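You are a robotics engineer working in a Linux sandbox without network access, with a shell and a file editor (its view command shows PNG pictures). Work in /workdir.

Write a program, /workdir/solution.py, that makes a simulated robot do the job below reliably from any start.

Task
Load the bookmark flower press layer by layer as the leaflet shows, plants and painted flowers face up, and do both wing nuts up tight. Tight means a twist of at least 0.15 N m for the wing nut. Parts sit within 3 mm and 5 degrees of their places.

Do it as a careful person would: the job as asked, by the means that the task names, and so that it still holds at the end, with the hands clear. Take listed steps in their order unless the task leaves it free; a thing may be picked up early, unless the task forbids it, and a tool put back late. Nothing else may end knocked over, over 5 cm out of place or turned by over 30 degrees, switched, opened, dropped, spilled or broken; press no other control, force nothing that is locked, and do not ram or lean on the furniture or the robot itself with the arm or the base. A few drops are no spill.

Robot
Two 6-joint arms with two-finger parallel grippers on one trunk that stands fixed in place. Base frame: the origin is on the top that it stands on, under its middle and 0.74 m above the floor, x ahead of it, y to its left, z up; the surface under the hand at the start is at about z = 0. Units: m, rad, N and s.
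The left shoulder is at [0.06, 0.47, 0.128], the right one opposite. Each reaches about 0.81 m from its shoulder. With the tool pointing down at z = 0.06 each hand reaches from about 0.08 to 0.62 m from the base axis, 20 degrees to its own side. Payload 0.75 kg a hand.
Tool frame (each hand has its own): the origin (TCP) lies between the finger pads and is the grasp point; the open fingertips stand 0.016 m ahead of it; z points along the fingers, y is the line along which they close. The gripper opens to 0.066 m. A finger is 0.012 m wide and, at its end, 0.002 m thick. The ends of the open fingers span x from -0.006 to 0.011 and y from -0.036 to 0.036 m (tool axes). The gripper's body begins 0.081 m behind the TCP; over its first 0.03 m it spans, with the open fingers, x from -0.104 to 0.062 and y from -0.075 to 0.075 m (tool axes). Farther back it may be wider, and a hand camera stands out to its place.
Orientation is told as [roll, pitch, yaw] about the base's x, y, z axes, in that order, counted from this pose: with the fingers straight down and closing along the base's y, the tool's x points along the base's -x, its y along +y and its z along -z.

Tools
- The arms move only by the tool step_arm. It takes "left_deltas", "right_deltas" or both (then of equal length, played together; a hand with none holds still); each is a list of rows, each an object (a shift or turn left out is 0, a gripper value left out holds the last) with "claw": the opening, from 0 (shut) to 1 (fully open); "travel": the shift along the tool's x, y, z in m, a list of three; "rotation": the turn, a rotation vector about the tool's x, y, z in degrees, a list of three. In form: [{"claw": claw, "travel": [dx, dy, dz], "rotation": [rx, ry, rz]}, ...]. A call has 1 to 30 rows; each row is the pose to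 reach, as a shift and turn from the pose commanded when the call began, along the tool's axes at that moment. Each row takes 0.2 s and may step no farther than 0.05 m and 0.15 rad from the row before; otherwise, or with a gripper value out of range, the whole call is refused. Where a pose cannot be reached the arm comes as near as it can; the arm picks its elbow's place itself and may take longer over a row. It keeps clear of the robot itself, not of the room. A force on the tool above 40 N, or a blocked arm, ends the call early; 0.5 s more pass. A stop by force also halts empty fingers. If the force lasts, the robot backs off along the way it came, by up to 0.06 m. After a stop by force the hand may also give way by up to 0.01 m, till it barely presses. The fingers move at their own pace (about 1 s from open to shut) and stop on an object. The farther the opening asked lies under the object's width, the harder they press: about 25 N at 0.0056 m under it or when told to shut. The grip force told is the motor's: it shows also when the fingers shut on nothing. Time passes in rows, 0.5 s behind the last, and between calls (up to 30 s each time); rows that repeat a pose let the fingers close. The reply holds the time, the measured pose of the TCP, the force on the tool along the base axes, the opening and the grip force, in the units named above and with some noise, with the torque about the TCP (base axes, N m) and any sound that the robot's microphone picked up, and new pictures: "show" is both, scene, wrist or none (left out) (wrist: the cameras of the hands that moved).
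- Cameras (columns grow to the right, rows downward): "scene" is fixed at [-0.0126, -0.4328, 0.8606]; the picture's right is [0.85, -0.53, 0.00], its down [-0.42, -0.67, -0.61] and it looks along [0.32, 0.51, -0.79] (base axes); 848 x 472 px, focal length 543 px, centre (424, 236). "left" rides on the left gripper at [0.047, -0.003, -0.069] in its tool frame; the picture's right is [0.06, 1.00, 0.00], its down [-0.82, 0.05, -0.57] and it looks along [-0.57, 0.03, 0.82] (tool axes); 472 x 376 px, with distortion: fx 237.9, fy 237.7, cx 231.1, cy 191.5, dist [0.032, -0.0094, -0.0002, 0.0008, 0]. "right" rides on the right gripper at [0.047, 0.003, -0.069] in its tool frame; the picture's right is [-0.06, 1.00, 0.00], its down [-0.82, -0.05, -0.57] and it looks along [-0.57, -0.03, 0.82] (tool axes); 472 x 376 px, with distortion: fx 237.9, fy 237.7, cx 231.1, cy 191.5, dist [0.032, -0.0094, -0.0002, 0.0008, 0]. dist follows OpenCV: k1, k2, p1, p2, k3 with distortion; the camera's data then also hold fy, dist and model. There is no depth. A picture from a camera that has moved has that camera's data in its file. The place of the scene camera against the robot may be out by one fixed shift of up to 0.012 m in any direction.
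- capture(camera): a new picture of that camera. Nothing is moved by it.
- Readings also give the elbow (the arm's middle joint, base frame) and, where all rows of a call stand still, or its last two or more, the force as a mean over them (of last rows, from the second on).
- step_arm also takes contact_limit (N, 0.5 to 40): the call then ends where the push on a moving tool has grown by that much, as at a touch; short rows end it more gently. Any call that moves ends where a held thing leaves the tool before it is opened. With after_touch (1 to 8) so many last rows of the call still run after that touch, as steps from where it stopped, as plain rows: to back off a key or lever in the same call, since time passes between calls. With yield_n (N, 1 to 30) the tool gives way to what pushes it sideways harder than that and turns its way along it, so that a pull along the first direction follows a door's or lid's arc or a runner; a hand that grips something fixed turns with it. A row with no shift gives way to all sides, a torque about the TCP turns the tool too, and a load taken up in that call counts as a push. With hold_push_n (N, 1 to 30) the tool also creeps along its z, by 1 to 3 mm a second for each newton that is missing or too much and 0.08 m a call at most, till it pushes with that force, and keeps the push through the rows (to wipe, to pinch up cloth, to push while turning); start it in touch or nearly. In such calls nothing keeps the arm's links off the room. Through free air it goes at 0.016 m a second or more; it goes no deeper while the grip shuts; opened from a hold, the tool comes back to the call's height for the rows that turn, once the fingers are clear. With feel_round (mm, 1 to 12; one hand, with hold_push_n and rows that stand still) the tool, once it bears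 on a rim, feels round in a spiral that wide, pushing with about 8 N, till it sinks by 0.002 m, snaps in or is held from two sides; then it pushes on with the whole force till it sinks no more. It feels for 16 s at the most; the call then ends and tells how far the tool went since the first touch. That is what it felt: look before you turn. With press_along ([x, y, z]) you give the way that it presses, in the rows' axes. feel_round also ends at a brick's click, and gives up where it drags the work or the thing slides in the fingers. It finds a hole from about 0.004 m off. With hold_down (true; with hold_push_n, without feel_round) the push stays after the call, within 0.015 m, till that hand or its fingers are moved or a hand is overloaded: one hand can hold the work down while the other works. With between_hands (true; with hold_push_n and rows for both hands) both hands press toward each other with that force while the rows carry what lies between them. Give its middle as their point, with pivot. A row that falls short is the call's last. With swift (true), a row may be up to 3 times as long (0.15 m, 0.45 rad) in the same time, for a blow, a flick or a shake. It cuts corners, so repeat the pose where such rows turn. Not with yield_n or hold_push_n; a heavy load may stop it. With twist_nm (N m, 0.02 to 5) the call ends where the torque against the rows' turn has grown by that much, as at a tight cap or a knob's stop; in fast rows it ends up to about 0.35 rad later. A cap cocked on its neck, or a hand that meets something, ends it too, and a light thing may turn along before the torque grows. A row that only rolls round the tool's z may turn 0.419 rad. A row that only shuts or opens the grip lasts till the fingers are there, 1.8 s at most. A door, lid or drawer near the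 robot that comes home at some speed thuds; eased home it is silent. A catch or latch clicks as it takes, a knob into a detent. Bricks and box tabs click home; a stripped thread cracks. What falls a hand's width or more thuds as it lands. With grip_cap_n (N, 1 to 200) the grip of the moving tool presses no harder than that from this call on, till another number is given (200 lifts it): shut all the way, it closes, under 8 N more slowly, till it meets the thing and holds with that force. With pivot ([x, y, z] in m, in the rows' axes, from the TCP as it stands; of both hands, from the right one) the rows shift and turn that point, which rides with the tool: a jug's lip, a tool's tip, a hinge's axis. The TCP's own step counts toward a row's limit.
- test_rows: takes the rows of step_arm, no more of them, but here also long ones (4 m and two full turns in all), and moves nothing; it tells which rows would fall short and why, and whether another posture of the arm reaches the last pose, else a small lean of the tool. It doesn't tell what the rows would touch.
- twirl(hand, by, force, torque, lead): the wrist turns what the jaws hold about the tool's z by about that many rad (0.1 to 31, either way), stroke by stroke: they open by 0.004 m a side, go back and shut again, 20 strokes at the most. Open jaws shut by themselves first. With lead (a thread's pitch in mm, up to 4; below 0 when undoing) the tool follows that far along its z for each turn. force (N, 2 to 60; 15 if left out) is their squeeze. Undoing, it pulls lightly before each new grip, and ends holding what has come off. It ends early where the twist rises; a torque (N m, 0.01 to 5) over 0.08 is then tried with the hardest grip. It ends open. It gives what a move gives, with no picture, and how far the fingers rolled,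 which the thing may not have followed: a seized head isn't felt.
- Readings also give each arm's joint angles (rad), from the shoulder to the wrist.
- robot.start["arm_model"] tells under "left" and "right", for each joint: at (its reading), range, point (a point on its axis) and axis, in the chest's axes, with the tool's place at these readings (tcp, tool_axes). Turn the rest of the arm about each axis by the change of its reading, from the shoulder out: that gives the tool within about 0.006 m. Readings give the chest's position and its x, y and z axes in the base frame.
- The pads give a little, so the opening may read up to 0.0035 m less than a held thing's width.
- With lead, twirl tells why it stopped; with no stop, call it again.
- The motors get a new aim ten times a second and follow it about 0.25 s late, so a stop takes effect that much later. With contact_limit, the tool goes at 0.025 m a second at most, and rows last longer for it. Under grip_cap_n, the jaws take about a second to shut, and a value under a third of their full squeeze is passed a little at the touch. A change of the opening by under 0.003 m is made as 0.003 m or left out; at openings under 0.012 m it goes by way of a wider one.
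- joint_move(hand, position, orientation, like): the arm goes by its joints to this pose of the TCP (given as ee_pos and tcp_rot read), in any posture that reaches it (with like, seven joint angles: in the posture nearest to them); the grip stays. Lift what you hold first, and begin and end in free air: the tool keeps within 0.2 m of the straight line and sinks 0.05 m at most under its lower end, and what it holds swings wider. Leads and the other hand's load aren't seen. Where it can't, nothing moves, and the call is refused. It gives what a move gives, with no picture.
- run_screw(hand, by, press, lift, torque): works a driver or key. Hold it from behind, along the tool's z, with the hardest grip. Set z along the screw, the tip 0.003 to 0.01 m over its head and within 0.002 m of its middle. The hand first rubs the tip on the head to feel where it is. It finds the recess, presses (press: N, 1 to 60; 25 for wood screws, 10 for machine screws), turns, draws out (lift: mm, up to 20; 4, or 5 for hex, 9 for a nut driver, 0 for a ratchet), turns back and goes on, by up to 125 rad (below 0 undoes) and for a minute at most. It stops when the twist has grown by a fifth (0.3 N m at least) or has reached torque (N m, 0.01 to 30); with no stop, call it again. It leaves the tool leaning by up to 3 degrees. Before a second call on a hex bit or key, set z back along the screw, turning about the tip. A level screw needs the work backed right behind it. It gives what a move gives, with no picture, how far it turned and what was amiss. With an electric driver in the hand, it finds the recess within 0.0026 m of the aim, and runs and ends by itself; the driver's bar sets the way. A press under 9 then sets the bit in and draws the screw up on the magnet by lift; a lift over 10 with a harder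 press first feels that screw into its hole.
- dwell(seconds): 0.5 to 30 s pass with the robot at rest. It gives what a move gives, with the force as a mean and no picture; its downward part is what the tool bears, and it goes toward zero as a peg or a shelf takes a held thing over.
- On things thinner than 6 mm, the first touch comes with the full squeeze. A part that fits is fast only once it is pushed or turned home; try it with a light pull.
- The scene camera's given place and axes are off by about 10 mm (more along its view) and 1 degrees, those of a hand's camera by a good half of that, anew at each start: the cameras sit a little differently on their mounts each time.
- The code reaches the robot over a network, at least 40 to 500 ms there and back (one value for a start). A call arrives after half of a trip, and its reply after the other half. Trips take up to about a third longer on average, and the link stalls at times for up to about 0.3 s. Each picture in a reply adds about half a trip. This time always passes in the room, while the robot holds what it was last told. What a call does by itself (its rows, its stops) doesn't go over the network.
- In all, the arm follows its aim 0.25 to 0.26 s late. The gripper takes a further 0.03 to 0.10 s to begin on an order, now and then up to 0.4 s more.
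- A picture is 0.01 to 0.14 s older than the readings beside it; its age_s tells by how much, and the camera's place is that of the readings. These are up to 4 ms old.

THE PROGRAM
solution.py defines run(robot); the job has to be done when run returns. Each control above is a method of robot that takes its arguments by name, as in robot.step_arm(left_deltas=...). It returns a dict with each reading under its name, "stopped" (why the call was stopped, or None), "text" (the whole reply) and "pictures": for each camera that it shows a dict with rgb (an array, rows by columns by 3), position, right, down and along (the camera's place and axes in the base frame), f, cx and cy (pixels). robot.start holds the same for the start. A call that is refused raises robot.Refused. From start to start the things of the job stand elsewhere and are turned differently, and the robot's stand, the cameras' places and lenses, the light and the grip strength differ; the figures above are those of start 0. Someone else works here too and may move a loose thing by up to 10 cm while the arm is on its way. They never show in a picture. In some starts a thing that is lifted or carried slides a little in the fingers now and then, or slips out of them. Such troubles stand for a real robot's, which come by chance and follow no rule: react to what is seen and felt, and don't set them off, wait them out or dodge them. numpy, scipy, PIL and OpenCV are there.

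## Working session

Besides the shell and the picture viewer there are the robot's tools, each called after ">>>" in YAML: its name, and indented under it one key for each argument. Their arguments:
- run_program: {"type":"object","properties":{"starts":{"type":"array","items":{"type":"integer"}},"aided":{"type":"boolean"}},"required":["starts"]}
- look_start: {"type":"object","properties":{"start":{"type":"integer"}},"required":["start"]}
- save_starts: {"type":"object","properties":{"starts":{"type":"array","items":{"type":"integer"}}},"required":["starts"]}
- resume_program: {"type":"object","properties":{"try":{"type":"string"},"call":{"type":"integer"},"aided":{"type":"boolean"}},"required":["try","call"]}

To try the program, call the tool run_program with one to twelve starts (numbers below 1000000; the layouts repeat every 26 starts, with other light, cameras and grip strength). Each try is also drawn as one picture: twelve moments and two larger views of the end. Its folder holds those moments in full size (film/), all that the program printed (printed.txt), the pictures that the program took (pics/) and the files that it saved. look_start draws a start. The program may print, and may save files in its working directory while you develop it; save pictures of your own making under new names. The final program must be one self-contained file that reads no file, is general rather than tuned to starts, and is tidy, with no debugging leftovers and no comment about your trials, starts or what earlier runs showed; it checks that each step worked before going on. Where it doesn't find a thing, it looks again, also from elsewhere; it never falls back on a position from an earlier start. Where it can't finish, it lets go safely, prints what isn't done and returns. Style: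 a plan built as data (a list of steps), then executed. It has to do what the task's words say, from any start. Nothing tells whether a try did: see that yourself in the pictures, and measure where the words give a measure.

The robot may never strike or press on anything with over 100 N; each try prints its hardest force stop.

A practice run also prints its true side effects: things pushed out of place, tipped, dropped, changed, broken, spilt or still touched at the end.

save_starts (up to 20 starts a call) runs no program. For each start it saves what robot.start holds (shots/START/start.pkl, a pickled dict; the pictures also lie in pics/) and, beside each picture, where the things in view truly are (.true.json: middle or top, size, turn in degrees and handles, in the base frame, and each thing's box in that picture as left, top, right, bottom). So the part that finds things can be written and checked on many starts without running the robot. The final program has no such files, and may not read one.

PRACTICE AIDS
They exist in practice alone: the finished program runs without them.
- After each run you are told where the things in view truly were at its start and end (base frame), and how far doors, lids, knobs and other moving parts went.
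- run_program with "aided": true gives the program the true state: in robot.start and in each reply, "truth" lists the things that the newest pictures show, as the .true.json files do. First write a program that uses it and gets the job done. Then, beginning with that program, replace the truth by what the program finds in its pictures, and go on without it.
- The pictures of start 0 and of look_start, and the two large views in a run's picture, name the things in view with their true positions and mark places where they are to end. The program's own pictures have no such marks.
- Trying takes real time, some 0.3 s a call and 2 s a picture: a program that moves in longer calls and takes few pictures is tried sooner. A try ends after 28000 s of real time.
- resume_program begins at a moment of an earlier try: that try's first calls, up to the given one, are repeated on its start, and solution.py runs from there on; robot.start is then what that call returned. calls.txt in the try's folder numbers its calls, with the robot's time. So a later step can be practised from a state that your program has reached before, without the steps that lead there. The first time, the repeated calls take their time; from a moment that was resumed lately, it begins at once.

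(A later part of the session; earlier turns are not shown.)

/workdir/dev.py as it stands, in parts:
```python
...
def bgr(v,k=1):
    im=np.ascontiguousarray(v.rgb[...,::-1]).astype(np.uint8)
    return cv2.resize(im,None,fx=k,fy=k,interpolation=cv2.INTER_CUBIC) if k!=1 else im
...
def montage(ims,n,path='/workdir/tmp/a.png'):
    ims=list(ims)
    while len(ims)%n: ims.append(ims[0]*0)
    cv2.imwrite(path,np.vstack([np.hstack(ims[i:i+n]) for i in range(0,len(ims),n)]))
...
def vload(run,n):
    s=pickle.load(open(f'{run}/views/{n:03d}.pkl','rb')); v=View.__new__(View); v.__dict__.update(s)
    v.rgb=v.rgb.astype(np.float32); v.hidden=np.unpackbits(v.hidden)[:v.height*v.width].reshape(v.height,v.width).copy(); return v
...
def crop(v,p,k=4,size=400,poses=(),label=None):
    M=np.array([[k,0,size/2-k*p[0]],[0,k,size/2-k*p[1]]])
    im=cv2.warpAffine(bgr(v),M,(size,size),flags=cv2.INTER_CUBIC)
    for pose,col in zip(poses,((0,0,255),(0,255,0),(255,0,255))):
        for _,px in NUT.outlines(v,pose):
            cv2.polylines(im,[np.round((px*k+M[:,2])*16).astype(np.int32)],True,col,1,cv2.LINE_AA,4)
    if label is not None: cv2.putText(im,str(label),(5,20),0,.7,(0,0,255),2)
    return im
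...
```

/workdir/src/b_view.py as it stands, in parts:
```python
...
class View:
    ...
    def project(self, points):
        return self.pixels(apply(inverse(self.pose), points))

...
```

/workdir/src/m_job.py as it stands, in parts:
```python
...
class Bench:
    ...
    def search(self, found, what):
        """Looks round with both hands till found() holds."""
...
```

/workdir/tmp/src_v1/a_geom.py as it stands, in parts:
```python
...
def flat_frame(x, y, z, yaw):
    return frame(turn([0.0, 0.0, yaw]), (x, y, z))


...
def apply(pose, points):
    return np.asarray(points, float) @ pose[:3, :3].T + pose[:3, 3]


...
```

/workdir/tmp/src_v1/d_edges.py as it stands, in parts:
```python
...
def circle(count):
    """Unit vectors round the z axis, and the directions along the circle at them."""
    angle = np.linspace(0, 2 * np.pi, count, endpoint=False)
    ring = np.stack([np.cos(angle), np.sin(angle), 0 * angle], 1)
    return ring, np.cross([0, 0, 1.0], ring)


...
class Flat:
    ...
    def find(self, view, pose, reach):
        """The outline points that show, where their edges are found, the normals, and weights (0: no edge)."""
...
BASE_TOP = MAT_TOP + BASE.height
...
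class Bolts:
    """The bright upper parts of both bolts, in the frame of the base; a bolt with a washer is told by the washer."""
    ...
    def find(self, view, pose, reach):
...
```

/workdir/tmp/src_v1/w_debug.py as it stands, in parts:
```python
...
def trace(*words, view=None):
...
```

View /workdir/tmp/a.png

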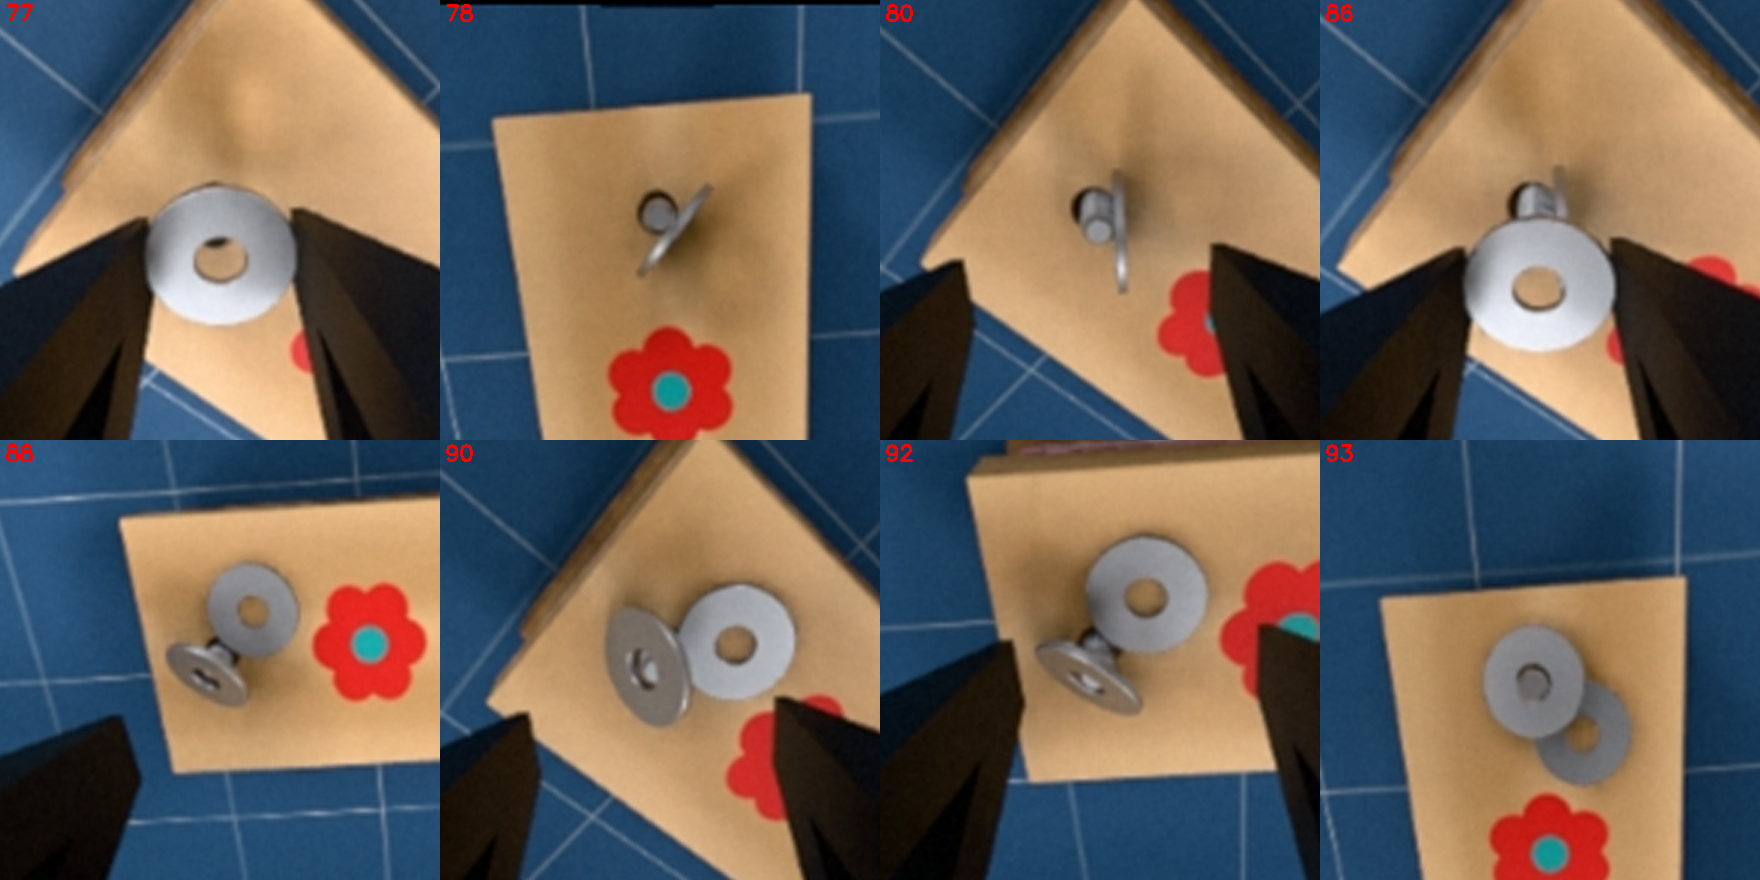

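```bash
cd /workdir; cat > tr.py <<'E'
import sys,re,glob
run=sys.argv[1]; n=int(sys.argv[2]); pat=sys.argv[3] if len(sys.argv)>3 else ''
for d in sorted(glob.glob('/workdir/runs/'+run)):
    L=[l.rstrip() for l in open(d+'/trace.txt')]
    out=[];last=''
    for l in L:
        m=re.search(r' (v\d+) look',l)
        if m: last=m.group(1); continue
        if 'TRUTH' in l or 'NOTE' in l or 'STATE' in l: continue
        out.append(re.sub(r' +',' ',l)[:150]+(' <'+last if last else '')); last=''
    for i,l in enumerate(out):
        if 'TROUBLE' in l and pat in l:
            print('##',d.split('/')[-1]); print('\n'.join(out[max(0,i-n):i+1]))
E
python tr.py '021_start[1-9]' 5 "left the tool"; python tr.py '021_start[12][1-9]' 5 "left the tool";  python tr.py '021_start20' 5 "left the tool"
```

```text
## 021_start1
c402 t801 settle 1 worst 0.39
c404 t803 settle 1 worst 0.57
c405 t805 gripped 0.0322 off [ 0.8 -0.5 1. 21.4 -7.7 8.8]
c406 t807 held [ 0.6 -1. -0.1 -4.5 54.2 -9.5] 0.86 <v154
c406 t807 set down (-0.135, 0.1) [60. 46. 58.1] 0 0.8651745946238317
c407 t812 TROUBLE the left arm stopped: stopped in row 7 (left hand): the held thing left the tool; the commanded pose is now the measured one
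## 021_start4
c232 t406 plan 2.10 None pinch 0.60
c233 t413 take nut right lean 0 moved [ 0.3 -0. -0. -2. 2.3 -0.6] grip [-6.8 0. 9.7] 0.5982126136850795 <v84
c236 t416 settle 3 worst 0.37
c238 t419 settle 1 worst 0.92
c239 t422 gripped 0.0203 off [-6.3 1.5 0.5 -2.1 2.2 7. ]
c240 t423 TROUBLE the right arm stopped: stopped in row 3 (right hand): the held thing left the tool; the commanded pose is now the measured one
## 021_start4
c397 t808 settle 1 worst 0.92
c399 t811 settle 1 worst 0.83
c400 t813 gripped 0.0252 off [ 1. 1.5 0.2 -2.9 1.8 -0. ]
c401 t815 held [ -1.7 -1.9 0.3 -172.8 176.5 -12.7] 0.95 <v147
c401 t815 set down (-0.135, 0.1) [180. 0. 91.9] None 0.00010203513623121553
c402 t820 TROUBLE the left arm stopped: stopped in row 3 (left hand): the held thing left the tool; the commanded pose is now the measured one
## 021_start15
c427 t806 settle 0 worst 0.90
c428 t808 gripped 0.0318 off [-0.4 1.1 -0.2 -0.3 2.8 2.4]
c429 t809 held [ 0.2 -0.4 0.3 -5.3 22.4 -4.7] 0.72 <v152
c429 t809 set down (0.07, 0.11) [270. 46. 51.8] 0 0.40632227373925345
c430 t818 held [ -0.1 0.1 -0.2 -7.6 0.2 -16.1] 0.85 <v153
c432 t821 TROUBLE the left arm stopped: stopped in row 2 (left hand): the held thing left the tool; the commanded pose is now the measured one
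## 021_start15
c556 t1072 settle 0 worst 0.27
c557 t1074 stroke 0.07 of 2.86 turned 40.3 False twist -0.11 gap 31.8 [-3.6 -3.7 0.2]
c560 t1078 on bolt [-18.4 -82. 59.7] off [-0.008 0.072 0.051] 11 ['0.85'] <v200
c561 t1079 on bolt [-18.3 -82.1 59.7] off [ 0.024 -0.067 0.009] 0 ['0.84'] <v201
c563 t1082 settle 2 worst 0.99
c567 t1090 TROUBLE the right arm stopped: stopped in row 2 (right hand): the held thing left the tool; the commanded pose is now the measured one
## 021_start24
c83 t138 grasp card right [ 89.9 -254.9 21. ] 89.97508332526095 held [-59. 0. 7.] cost 0.00 <v29
c84 t139 settle 1 worst 0.36
c91 t147 settle 6 worst 1.40
c92 t149 gripped 0.0535 off [ 0.8 0.1 -0.8 -1. -12.6 0.4]
c93 t150 held [-0.4 -0.9 -1. 3.6 0.7 1.6] 0.93 <v30
c94 t153 TROUBLE the right arm stopped: stopped in row 6 (right hand): the held thing left the tool; the commanded pose is now the measured one
## 021_start24
c174 t320 grasp fern sheet left [ -4.8 255. 21. ] -89.58130834268668 held [-59. 0. 7.] cost 0.00 <v57
c175 t321 settle 1 worst 0.74
c176 t323 settle 0 worst 0.76
c177 t325 gripped 0.0535 off [ 0.5 -0.6 0.7 1. -0.3 0.4]
c178 t327 held [-0.5 0.3 -0. 0.9 -3. 4.2] 0.95 <v58
c179 t329 TROUBLE the left arm stopped: stopped in row 4 (left hand): the held thing left the tool; the commanded pose is now the measured one
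## 021_start24
c464 t888 plan 3.74 None pinch 2.24
c465 t895 take nut left lean 0 moved [ 0. -0.1 -0.1 2.9 -3.6 0.6] grip [-3.8 0. 17.8] 2.2385542416285373 <v163
c466 t896 settle 1 worst 0.26
c468 t898 settle 1 worst 0.62
c469 t901 gripped 0.0253 off [-0.4 0.3 0.5 5.4 2.5 -2.9]
c470 t903 TROUBLE the left arm stopped: stopped in row 4 (left hand): the held thing left the tool; the commanded pose is now the measured one
## 021_start20
c306 t566 gripped 0.031 off [-0.1 -0.6 0.9 1.4 12.3 10.7]
c307 t568 held [ 0.8 -0.3 -2.1 64. 26. -62.8] 0.89 <v96
c307 t568 set down (-0.11, -0.125) [330. -38. -46.8] 0 0.7182042763643924
c308 t575 held [-0.7 -0. 1.2 9.6 -1.8 -6.9] 0.80 <v97
c310 t579 settle 1 worst 0.70
c311 t580 TROUBLE the right arm stopped: stopped in row 1 (right hand): the held thing left the tool; the commanded pose is now the measured one
```

```bash
cd /workdir; python tr.py '021_start*' 4 "not where it was"; python tr.py '021_start*' 7 "free spot"; python tr.py '021_start*' 6 "made out"; python tr.py '021_start*' 6 "get down"
```

```text
## 021_start15
c152 t244 gripped 0.0574 off [-0.5 0.1 -0.5 -2.4 -0.1 4. ]
c153 t246 held [-0.2 -0.3 -0.1 -2.1 -8.7 -3. ] 0.94 <v54
c154 t248 held [ 0.005 0.034 0.061 0.79 -0.124 -0.728] 0.92 <v55
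c154 t248 press [-16. 0.] 0.77 [-15.6 0.3] 90.17 0.33 [0.2 0.5 2.7]
c154 t248 TROUBLE the press is not where it was
## 021_start24
c159 t0 held [ 0.1 0. -0.8 0.2 -13.3 -0.5] 0.95 <v50
c159 t0 entry [ 1.3 -0.9 -1.5 1.5 -0.9 -1.1] pitch 0.02 [-5.6 7.6 6.8]
c161 t273 held [-0. 0.3 4.8 0.1 71.4 -5.5] 0.94 <v51
c161 t273 press [-14.2 -1. ] 0.71 [-14.9 -0.9] 90.01 0.29 [0.2 0.2 1.9]
c161 t273 TROUBLE the press is not where it was
## 021_start24
c195 t377 gripped 0.0535 off [-0.4 -1. 0.8 2. 1.8 -1.7]
c196 t378 held [-0.9 -0.4 -0.3 -1.9 -6.8 -0.8] 0.95 <v65
c197 t382 held [ 0.1 -0. 0.1 2.2 0.5 0.1] 0.95 <v66
c197 t382 press [-14.1 -1.3] 0.75 [-14.6 -0.9] 89.82 0.30 [0.2 0.2 2.4]
c197 t382 TROUBLE the press is not where it was
## 021_start1
c366 t675 held [-2.3 1.1 -3.5 1.2 -1.8 -0.9] 0.22 <v134
c366 t675 set down (-0.11, 0.125) [ 0. 0. -89.4] None 0.00011753376011007788
c367 t679 held [ -0.4 2.2 -5.8 -27.7 9.4 4.7] 0.24 <v135
c367 t679 set down (-0.08, 0.135) [ 0. 0. -89.4] None 0.00011753376011007788
c368 t683 held [-1.3 0.7 -3.6 -2.9 -0.4 1.3] 0.24 <v136
c368 t683 set down (0.07, 0.11) [ 0. 0. -89.4] None 0.00011753376011007788
c369 t688 held [ -0.4 2.1 -6.3 -25.2 216. 2.5] 0.25 <v137
c369 t688 TROUBLE there is no free spot for the wing nut
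## 021_start24
c493 t978 held [ 0.5 -2.9 20.1 -49.6 -81.7 40.9] 0.24 <v175
c493 t978 set down (-0.11, 0.125) [ 0. 0. 88.7] None 0.0001788734601838371
c494 t982 held [ 0.8 -2.5 19.2 -38.8 -49.8 33.8] 0.22 <v176
c494 t982 set down (-0.08, 0.135) [ 0. 0. 88.7] None 0.0001788734601838371
c495 t986 held [ 0.3 -3. 20.6 -45.7 -59.8 38.6] 0.24 <v177
c495 t986 set down (0.07, 0.11) [ 0. 0. 88.7] None 0.0001788734601838371
c496 t990 held [ 0.3 -3. 19.5 -72.2 -63.2 53.4] 0.20 <v178
c496 t990 TROUBLE there is no free spot for the wing nut
## 021_start12
c382 t777 plan 0.72 0 pinch 0.01
c383 t787 take nut left lean 30 moved [-0. -0.1 -0.1 18.1 -3. 1. ] grip [ 1.3 0. 11. ] 0.07500000000000007 <v145
c384 t788 settle 1 worst 0.91
c386 t791 settle 1 worst 0.79
c387 t793 gripped 0.0318 off [-6.4 -2.3 -0.5 -2.1 10.6 -2.5]
c388 t795 held [ -1.8 -3.4 3.6 -57.8 161.7 56. ] 0.20 <v146
c388 t795 TROUBLE the part in the fingers is not to be made out
## 021_start17
c318 t643 noted [('wing nut', [-164.0, -152.0, 5.0])] <v130
c319 t647 noted [] <v131
c320 t650 noted [('wing nut', [-165.0, -152.0, 5.0])] <v132
c321 t654 noted [] <v133
c322 t658 noted [('wing nut', [-165.0, -152.0, 7.0])] <v134
c323 t661 noted [] <v135
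c323 t661 TROUBLE the wing nut is not to be made out
## 021_start14
c412 t936 noted [('wing nut', [-156.0, 7.0, 14.0])] <v142
c412 t936 nut [-155.7 7.5 14.4] axis [-0. 1. 0.] wings [-1. -0. 0.3] 0.89
c412 t936 plan 1.63 -1.5707963267948966 pinch 0.30
c413 t948 take nut left lean 15 moved [ 0.2 0.2 -0. -0.6 -1.4 10.9] grip [ 0.3 0. 10.6] 0.7737727376983405 <v143
c414 t950 settle 1 worst 0.78
c421 t960 settle 6 worst 8.84
c421 t960 TROUBLE the fingers do not get down round the part
## 021_start14
c431 t997 noted [('wing nut', [-156.0, 7.0, 14.0])] <v149
c431 t997 nut [-155.6 7.4 14.1] axis [-0.1 1. -0. ] wings [ 1. 0.1 -0.3] 0.88
c431 t997 plan 1.67 1.5707963267948966 pinch 0.30
c432 t1005 take nut left lean -15 moved [-0. -0.3 -0. 1. 4.5 -0.8] grip [ 6.1 -0. 11.1] 0.8166666666666665 <v150
c433 t1007 settle 1 worst 0.33
c440 t1017 settle 6 worst 9.45
c440 t1017 TROUBLE the fingers do not get down round the part
```

```bash
cd /workdir; cat > t.py <<'E'
from dev import *
ims=[]
for s,n in ((15,55),(24,51),(24,66)):
    v=vload('runs/021_start%d'%s,n)
    ims.append(cv2.resize(bgr(v),(450,450)))
    for y in (-.083,.083): ims.append(crop(v,v.project(np.array([-.0155,y,.058])),8,450,label='%d/%d'%(s,n)))
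montage(ims,3)
E
python t.py; grep -h " press \[" runs/021_start*/trace.txt | sed 's/\[[^]]*\]//g' | awk '{print $4,$6}' | python -c "
import sys,numpy as np
a=np.loadtxt(sys.stdin); print(len(a),np.percentile(a,[0,1,5,10,25,50],axis=0).T)"
```

```text
346 [[0.51   0.579  0.7025 0.74   0.8125 0.89  ]
 [0.     0.     0.     0.     0.69   0.81  ]]
```

View /workdir/tmp/a.png

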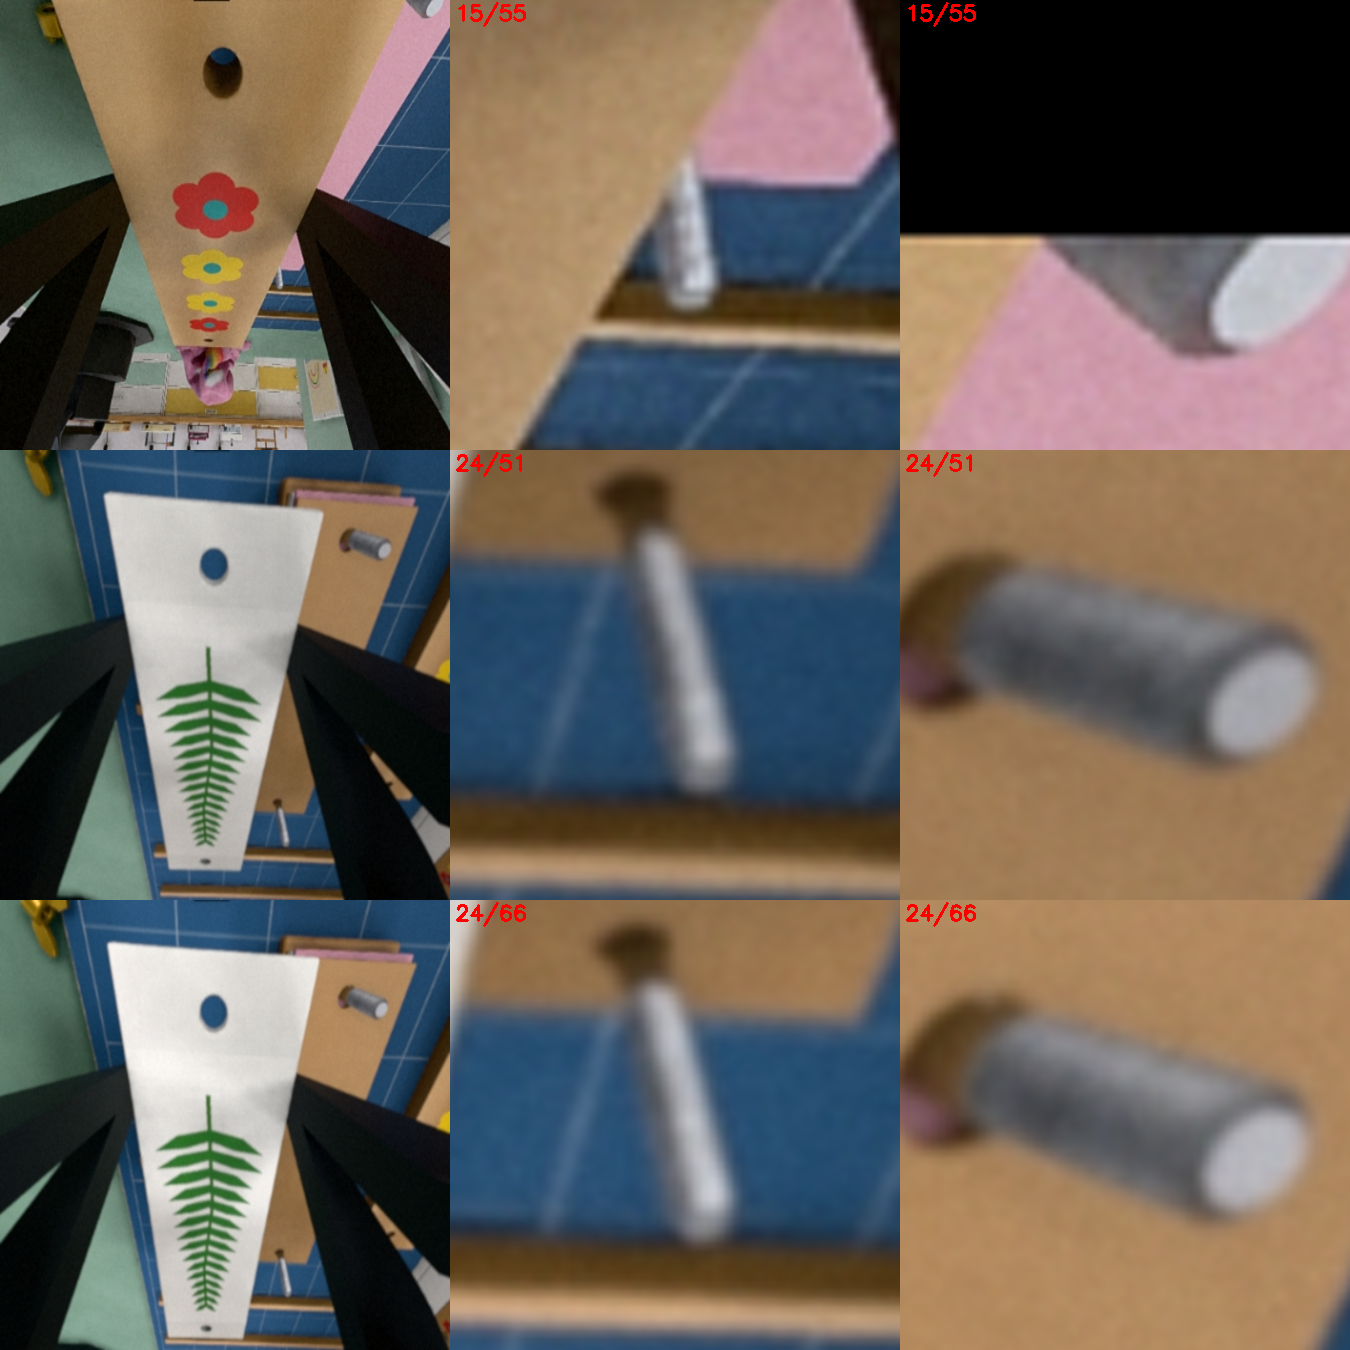

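```bash
cd /workdir; cat > t.py <<'E'
from dev import *
ims=[]
for s,n,stack,press in ((24,66,.038,(-14.6,-.9,89.82)),(24,51,.038,(-14.9,-.9,90.01))):
    v=vload('runs/021_start%d'%s,n)
    P=flat_frame(press[0]/1e3,press[1]/1e3,BASE_TOP,np.radians(press[2]))
    B=Bolts(stack)
    pts,spots,normals,w=B.find(v,P,1.5)
    px=v.project(apply(P,pts)); err=((px-spots)*normals).sum(1)
    print(np.round(err,1)); print(np.round(w,1))
    for y in (-.083,.083):
        c=v.project(np.array([-.0155,y,.058])); k=12; size=700
        im=crop(v,c,k,size)
        for p,sp,ww in zip(px,spots,w):
            cv2.circle(im,tuple(np.round((p-c)*k+size/2).astype(int)),2,(0,0,255),-1)
            cv2.circle(im,tuple(np.round((sp-c)*k+size/2).astype(int)),2,(0,255,0) if ww>0 else (0,0,0),-1)
        ims.append(im)
montage(ims,2)
E
python t.py; grep -E " press \[|entry|STEP|TRUTH press" runs/021_start24/trace.txt | head -42 | cut -c1-150
```

```text
[ 1.3  2.3  2.2  2.2  2.2  2.2 -0.4 -0.4  0.1 -0.4  0.2  0.2  2.3  2.3  2.2 -1.8 -0.9 -0.4 -0.1  0.8  0.  -0.1 -0.3 -0.2 -0.1 -0.2 -0.  -0.1 -0.1 -0.1 -0.2 -0.1 -0.1
 -0.   0.1  0.1  0.2  0.4  1.   1.2  1.3  1.4  1.4  1.5  1.6  1.5  1.5  1.3  2.2  2.3  2.2  2.3 -2.2 -1.3 -0.9  0.4  0.9  0.1 -0.7  1.8  2.3  2.3 -2.1 -0.7 -0.7  2.3
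  2.3  2.3 -0.8  2.2 -1.9 -1.3  2.3  2.3  2.2 -1.7 -2.2 -1.4 -2.2  2.2  1.  -0.1 -0.   1.   2.2  1.2 -1.8 -1.4 -1.4 -1.7 -1.3  2.2 -2.2 -2.  -1.7  2.2 -2.1 -1.6  2.2
  2.2 -0.4 -0.1 -0.4 -1.3 -0.6 -1.9  2.3 -1.9  2.1  1.7  1.7  1.8  1.8  2.   1.8 -1.3 -0.2  1.8  2.3 -1.6 -1.  -2.2 -0.6  1.8]
[ 1.   0.   0.   0.   0.   0.   0.6  0.6  0.7  0.5  0.6  0.6  0.   0.   0.   0.   0.4  0.6  0.4  1.   1.   1.   1.   1.   1.   1.   1.   1.   1.   1.   1.   1.   1.
  1.   1.   1.   1.   1.   1.   1.   1.   1.   1.   1.   1.   1.   1.   1.  -0.  -0.  -0.  -0.   0.4  0.5  0.9  1.   1.   1.   0.9 -0.  -0.  -0.   0.   0.   0.   0.
  0.   0.   0.   0.   0.   0.   0.   0.   0.   0.   0.   0.   0.   0.   0.6  1.   1.   1.   0.   0.5  0.5  0.6  0.6  0.6  0.5  0.   0.5  0.4  0.5  0.   0.5  0.6  0.6
  0.   0.   0.   0.   0.   0.   0.   0.   0.   0.9  0.   0.   0.   0.   0.  -0.   1.   1.   0.6  0.   0.   0.   0.   1.   0. ]
[ 1.7  2.2  2.3  0.1  2.2  2.3  2.3  2.3  0.1  2.3  2.3  0.1  2.3  2.2  2.3 -2.  -0.8 -0.7 -0.   0.5 -0.  -0.1 -0.1 -0.2 -0.2 -0.2 -0.1 -0.  -0.  -0.2 -0.2 -0.1  0.
  0.1  0.2  0.2  0.2  0.4  1.1  1.5  1.5  1.5  1.5  1.5  1.5  1.4  1.4  1.1  2.2  2.2  2.3 -1.8 -2.  -1.7 -0.7  0.4  1.5  0.3 -1.   1.7  2.3  2.2 -2.2 -1.8 -0.4  2.3
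 -1.7 -1.5  2.3 -2.2 -1.3  2.2 -0.5 -1.4 -1.2  2.3 -0.8 -0.9  2.3  1.1  0.6 -0.9  0.2  2.2  0.1  1.3  2.2  2.2  1.6  2.2  2.   1.7  2.1  2.3  2.2  2.   2.2  1.6  1.6
  1.8  0.7 -1.2 -1.5  2.2  2.2  2.2  1.6  0.7  0.3 -0.4  2.2  2.3  2.2  2.2 -1.8 -0.8  0.3  1.5  2.3  2.2 -1.8 -1.1  0.5  2.3]
[ 1.   0.   0.   0.7  0.   0.   0.   0.   0.4  0.   0.   0.4  0.   0.   0.   0.   0.3  0.5  0.6  1.   1.   1.   1.   1.   1.   1.   1.   1.   1.   1.   1.   1.   1.
  1.   1.   1.   1.   1.   1.   1.   1.   1.   1.   1.   1.   1.   1.   1.  -0.  -0.  -0.   0.   0.3  0.5  0.8  1.   1.   1.   0.8 -0.  -0.  -0.   0.   0.   0.   0.
  0.   0.   0.   0.   0.   0.   0.   0.   0.   0.   0.   0.   0.   0.3  0.   1.   1.   0.9  0.7  0.7  0.   0.5  0.6  0.   0.5  0.5  0.5  0.   0.6  0.5  0.   0.3  0.5
  0.4  0.   0.   0.   0.   0.   0.   1.   1.   1.   1.   0.  -0.   0.   0.   1.   1.   1.   0.9  0.  -0.   0.   0.   0.  -0. ]
c4 t0 === STEP ('lay', 'card', 0)
c13 t33 press [-15.1  -0. ] 0.91 [-15.2   0.1] 90.11 0.56 [0.1 0.1 1.3]
c22 t0 entry [ 0.5  1.  -3.7  0.2  1.  -5.4] pitch 0.01 [-2.2  3.3  2.5]
c27 t50 press [-15.9   0.2] 0.51 [-15.3   0.3] 90.09 0.70 [0.1 0.2 1.2]
c27 t50    TRUTH press base [0.36, -0.015, 0.038] -90.0 0 
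c27 t50 === STEP ('lay', 'pansy sheet', 0)
c37 t73 press [-15.1   0.5] 0.67 [-15.3  -0.1] 89.86 0.67 [0.1 0.1 1.2]
c46 t0 entry [ 0.2 -0.4 -3.4 -0.6 -0.5 -5.9] pitch 0.01 [-5.3 -6.9  0. ]
c51 t90 press [-15.    0.3] 0.80 [-15.   -0.4] 89.91 0.68 [0.1 0.1 1.2]
c51 t90    TRUTH press base [0.36, -0.015, 0.038] -90.0 0 
c51 t90 === STEP ('lay', 'blotter', 0)
c62 t110 press [-14.2   0.5] 0.69 [-15.3  -0.2] 89.85 0.80 [0.1 0.1 1.2]
c76 t0 entry [-0.6  0.1 -4.5 -0.6  0.  -6.9] pitch 0.01 [-3.6 -5.3  1.1]
c81 t132 press [-15.2   1.4] 0.82 [-14.9   0.7] 90.06 0.65 [0.1 0.3 1.3]
c81 t132    TRUTH press base [0.36, -0.015, 0.038] -90.0 0 
c81 t132 === STEP ('lay', 'card', 0)
c94 t153    TRUTH press base [0.36, -0.015, 0.038] -90.0 0 
c99 t160 press [-15.2   0.7] 0.76 [-15.1   0.2] 89.98 0.77 [0.1 0.1 1.2]
c119 t212 press [-14.8   1.4] 0.75 [-15.    1.8] 89.62 0.49 [0.2 0.1 1.7]
c133 t0 entry [-0.9 -1.7 -8.  -0.7 -1.7 -9.8] pitch 0.02 [-8.  -9.8  0.3]
c137 t234 press [-14.6  -0.7] 0.78 [-15.    0.2] 89.84 0.72 [0.1 0.2 1.2]
c137 t234    TRUTH press base [0.36, -0.014, 0.038] -90.0 0 
c137 t234 === STEP ('lay', 'fern sheet', 0)
c148 t257 press [-14.2  -1. ] 0.79 [-14.9  -0.1] 89.88 0.41 [0.2 0.2 2. ]
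c159 t0 entry [ 1.3 -0.9 -1.5  1.5 -0.9 -1.1] pitch 0.02 [-5.6  7.6  6.8]
c161 t273 press [-14.2  -1. ] 0.71 [-14.9  -0.9] 90.01 0.29 [0.2 0.2 1.9]
c161 t273    TRUTH press base [0.36, -0.015, 0.038] -90.0 0 
c168 t290 press [-14.5  -0.7] 0.82 [-14.8   0.2] 89.91 0.81 [0.1 0.1 1.5]
c179 t329    TRUTH press base [0.36, -0.015, 0.038] -90.0 0 
c186 t342 press [-14.5  -0.8] 0.75 [-15.2  -0. ] 89.64 0.73 [0.1 0.2 1.6]
c197 t382 press [-14.1  -1.3] 0.75 [-14.6  -0.9] 89.82 0.30 [0.2 0.2 2.4]
c197 t382    TRUTH press base [0.36, -0.015, 0.038] -90.0 0 
c204 t399 press [-14.5  -0.7] 0.78 [-14.8   0.2] 89.98 0.73 [0.1 0.1 1.5]
c216 t440 press [-14.1  -1.3] 0.73 [-15.1   0. ] 90.01 0.50 [0.2 0.1 1.6]
c231 t0 entry [-0.5  0.9 -2.3 -0.3  0.9 -6.6] pitch -0.00 [-2.5  5.   2.8]
c235 t461 press [-14.9   0.8] 0.79 [-14.5   0.9] 89.76 0.70 [0.1 0.1 1.1]
c235 t461    TRUTH press base [0.361, -0.014, 0.038] -90.0 0 
c235 t461 === STEP ('lay', 'blotter', 0)
c245 t480 press [-14.4   0.8] 0.75 [-14.6   0.7] 89.73 0.69 [0.1 0.1 1.3]
c255 t0 entry [-1.1  1.5 -4.8 -1.   1.6 -8. ] pitch 0.00 [-7.5 11.  -0.6]
c259 t496 press [-14.4   0.7] 0.72 [-14.6   1. ] 89.69 0.69 [0.1 0.1 1.1]
c259 t496    TRUTH press base [0.361, -0.014, 0.038] -90.0 0 
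```

View /workdir/tmp/a.png

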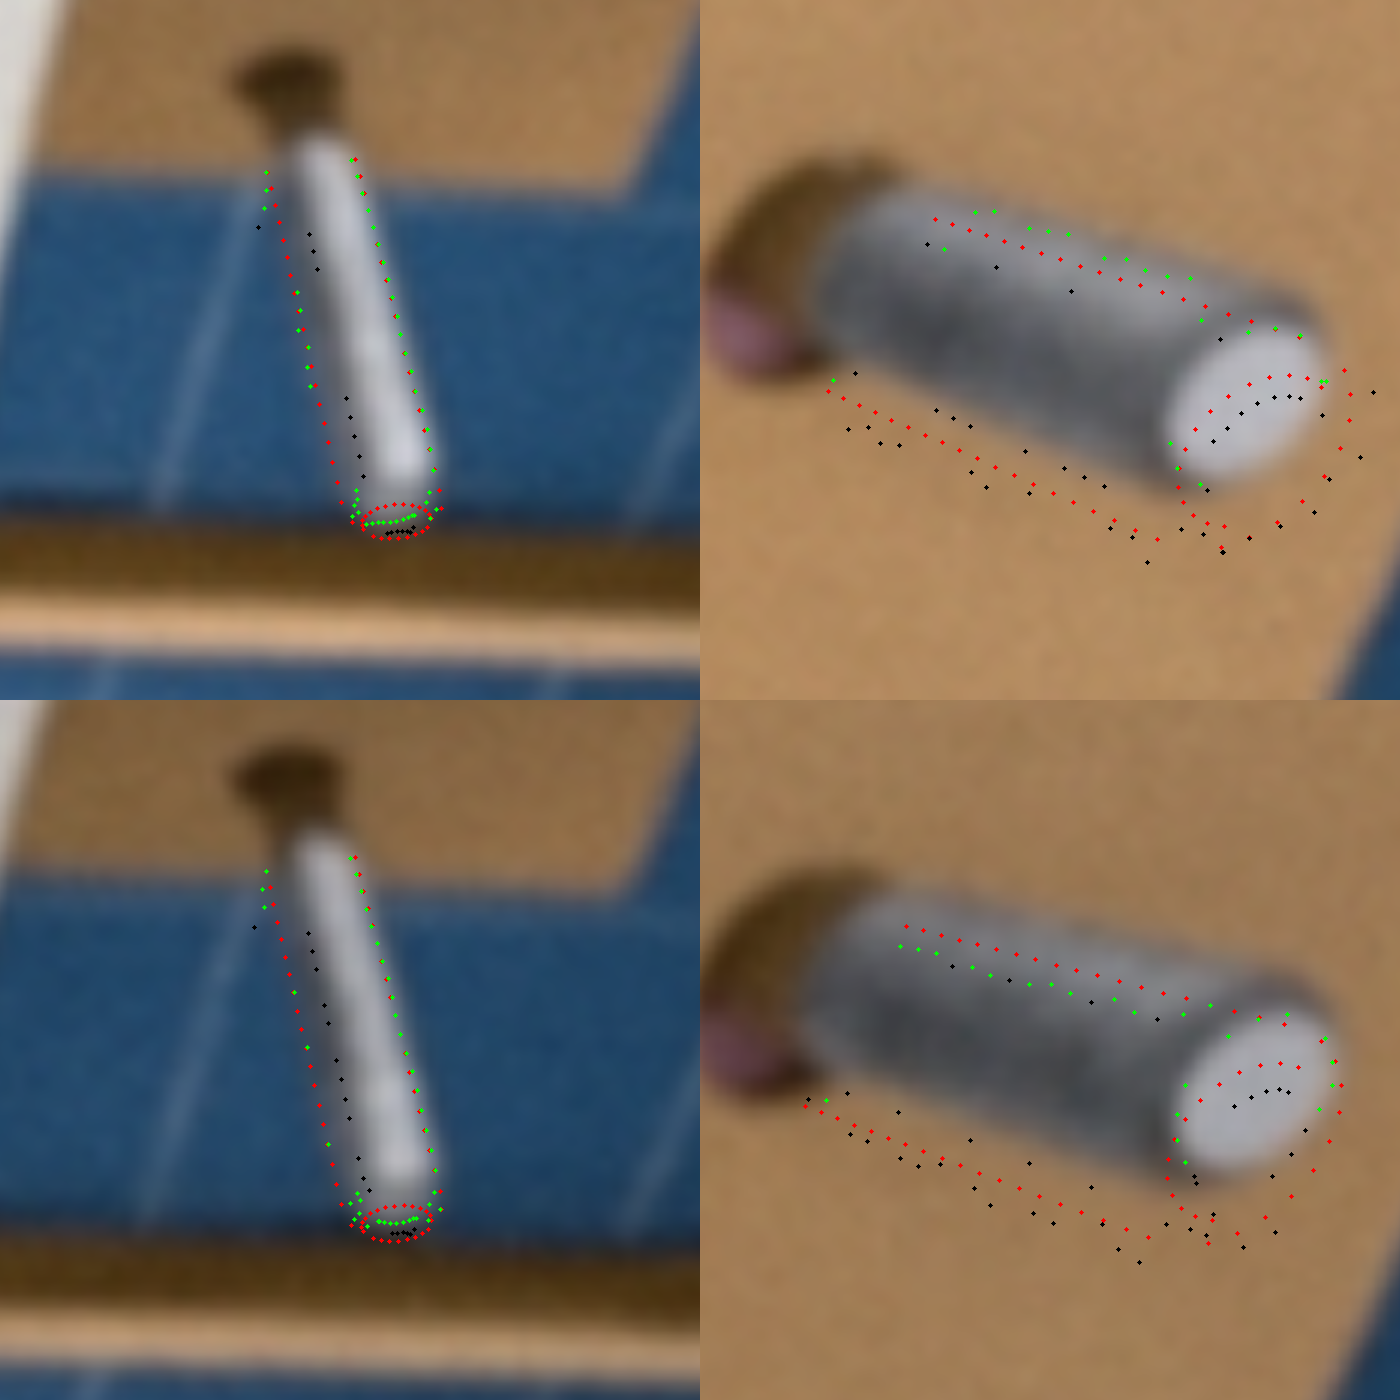

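```bash
cd /workdir; ls; wc -l src/*.py solution.py; cat build.sh
```

```text
build.sh
dev.py
ed.py
exp
fake.py
pics
runs
shots
solution.py
src
start0
t.py
t1.py
t10.py
t11.py
t12.py
t13.py
t14.py
t15.py
t16.py
t17.py
t18.py
t2.py
t3.py
t4.py
t5.py
t6.py
t7.py
t8.py
t9.py
tab.py
timing.py
tmp
tr.py
v.py
   142 src/a_geom.py
   115 src/b_view.py
   118 src/c_grid.py
   285 src/d_edges.py
   114 src/e_nut.py
   249 src/f_find.py
    45 src/g_room.py
   376 src/h_arm.py
   445 src/m_job.py
   208 src/n_nuts.py
   252 src/o_screw.py
    77 src/w_debug.py
    67 src/z_main.py
  2493 solution.py
  4986 total
#!/bin/bash
cat /workdir/src/[a-w]_*.py ${1:-/workdir/src/z_main.py} > /workdir/solution.py
```

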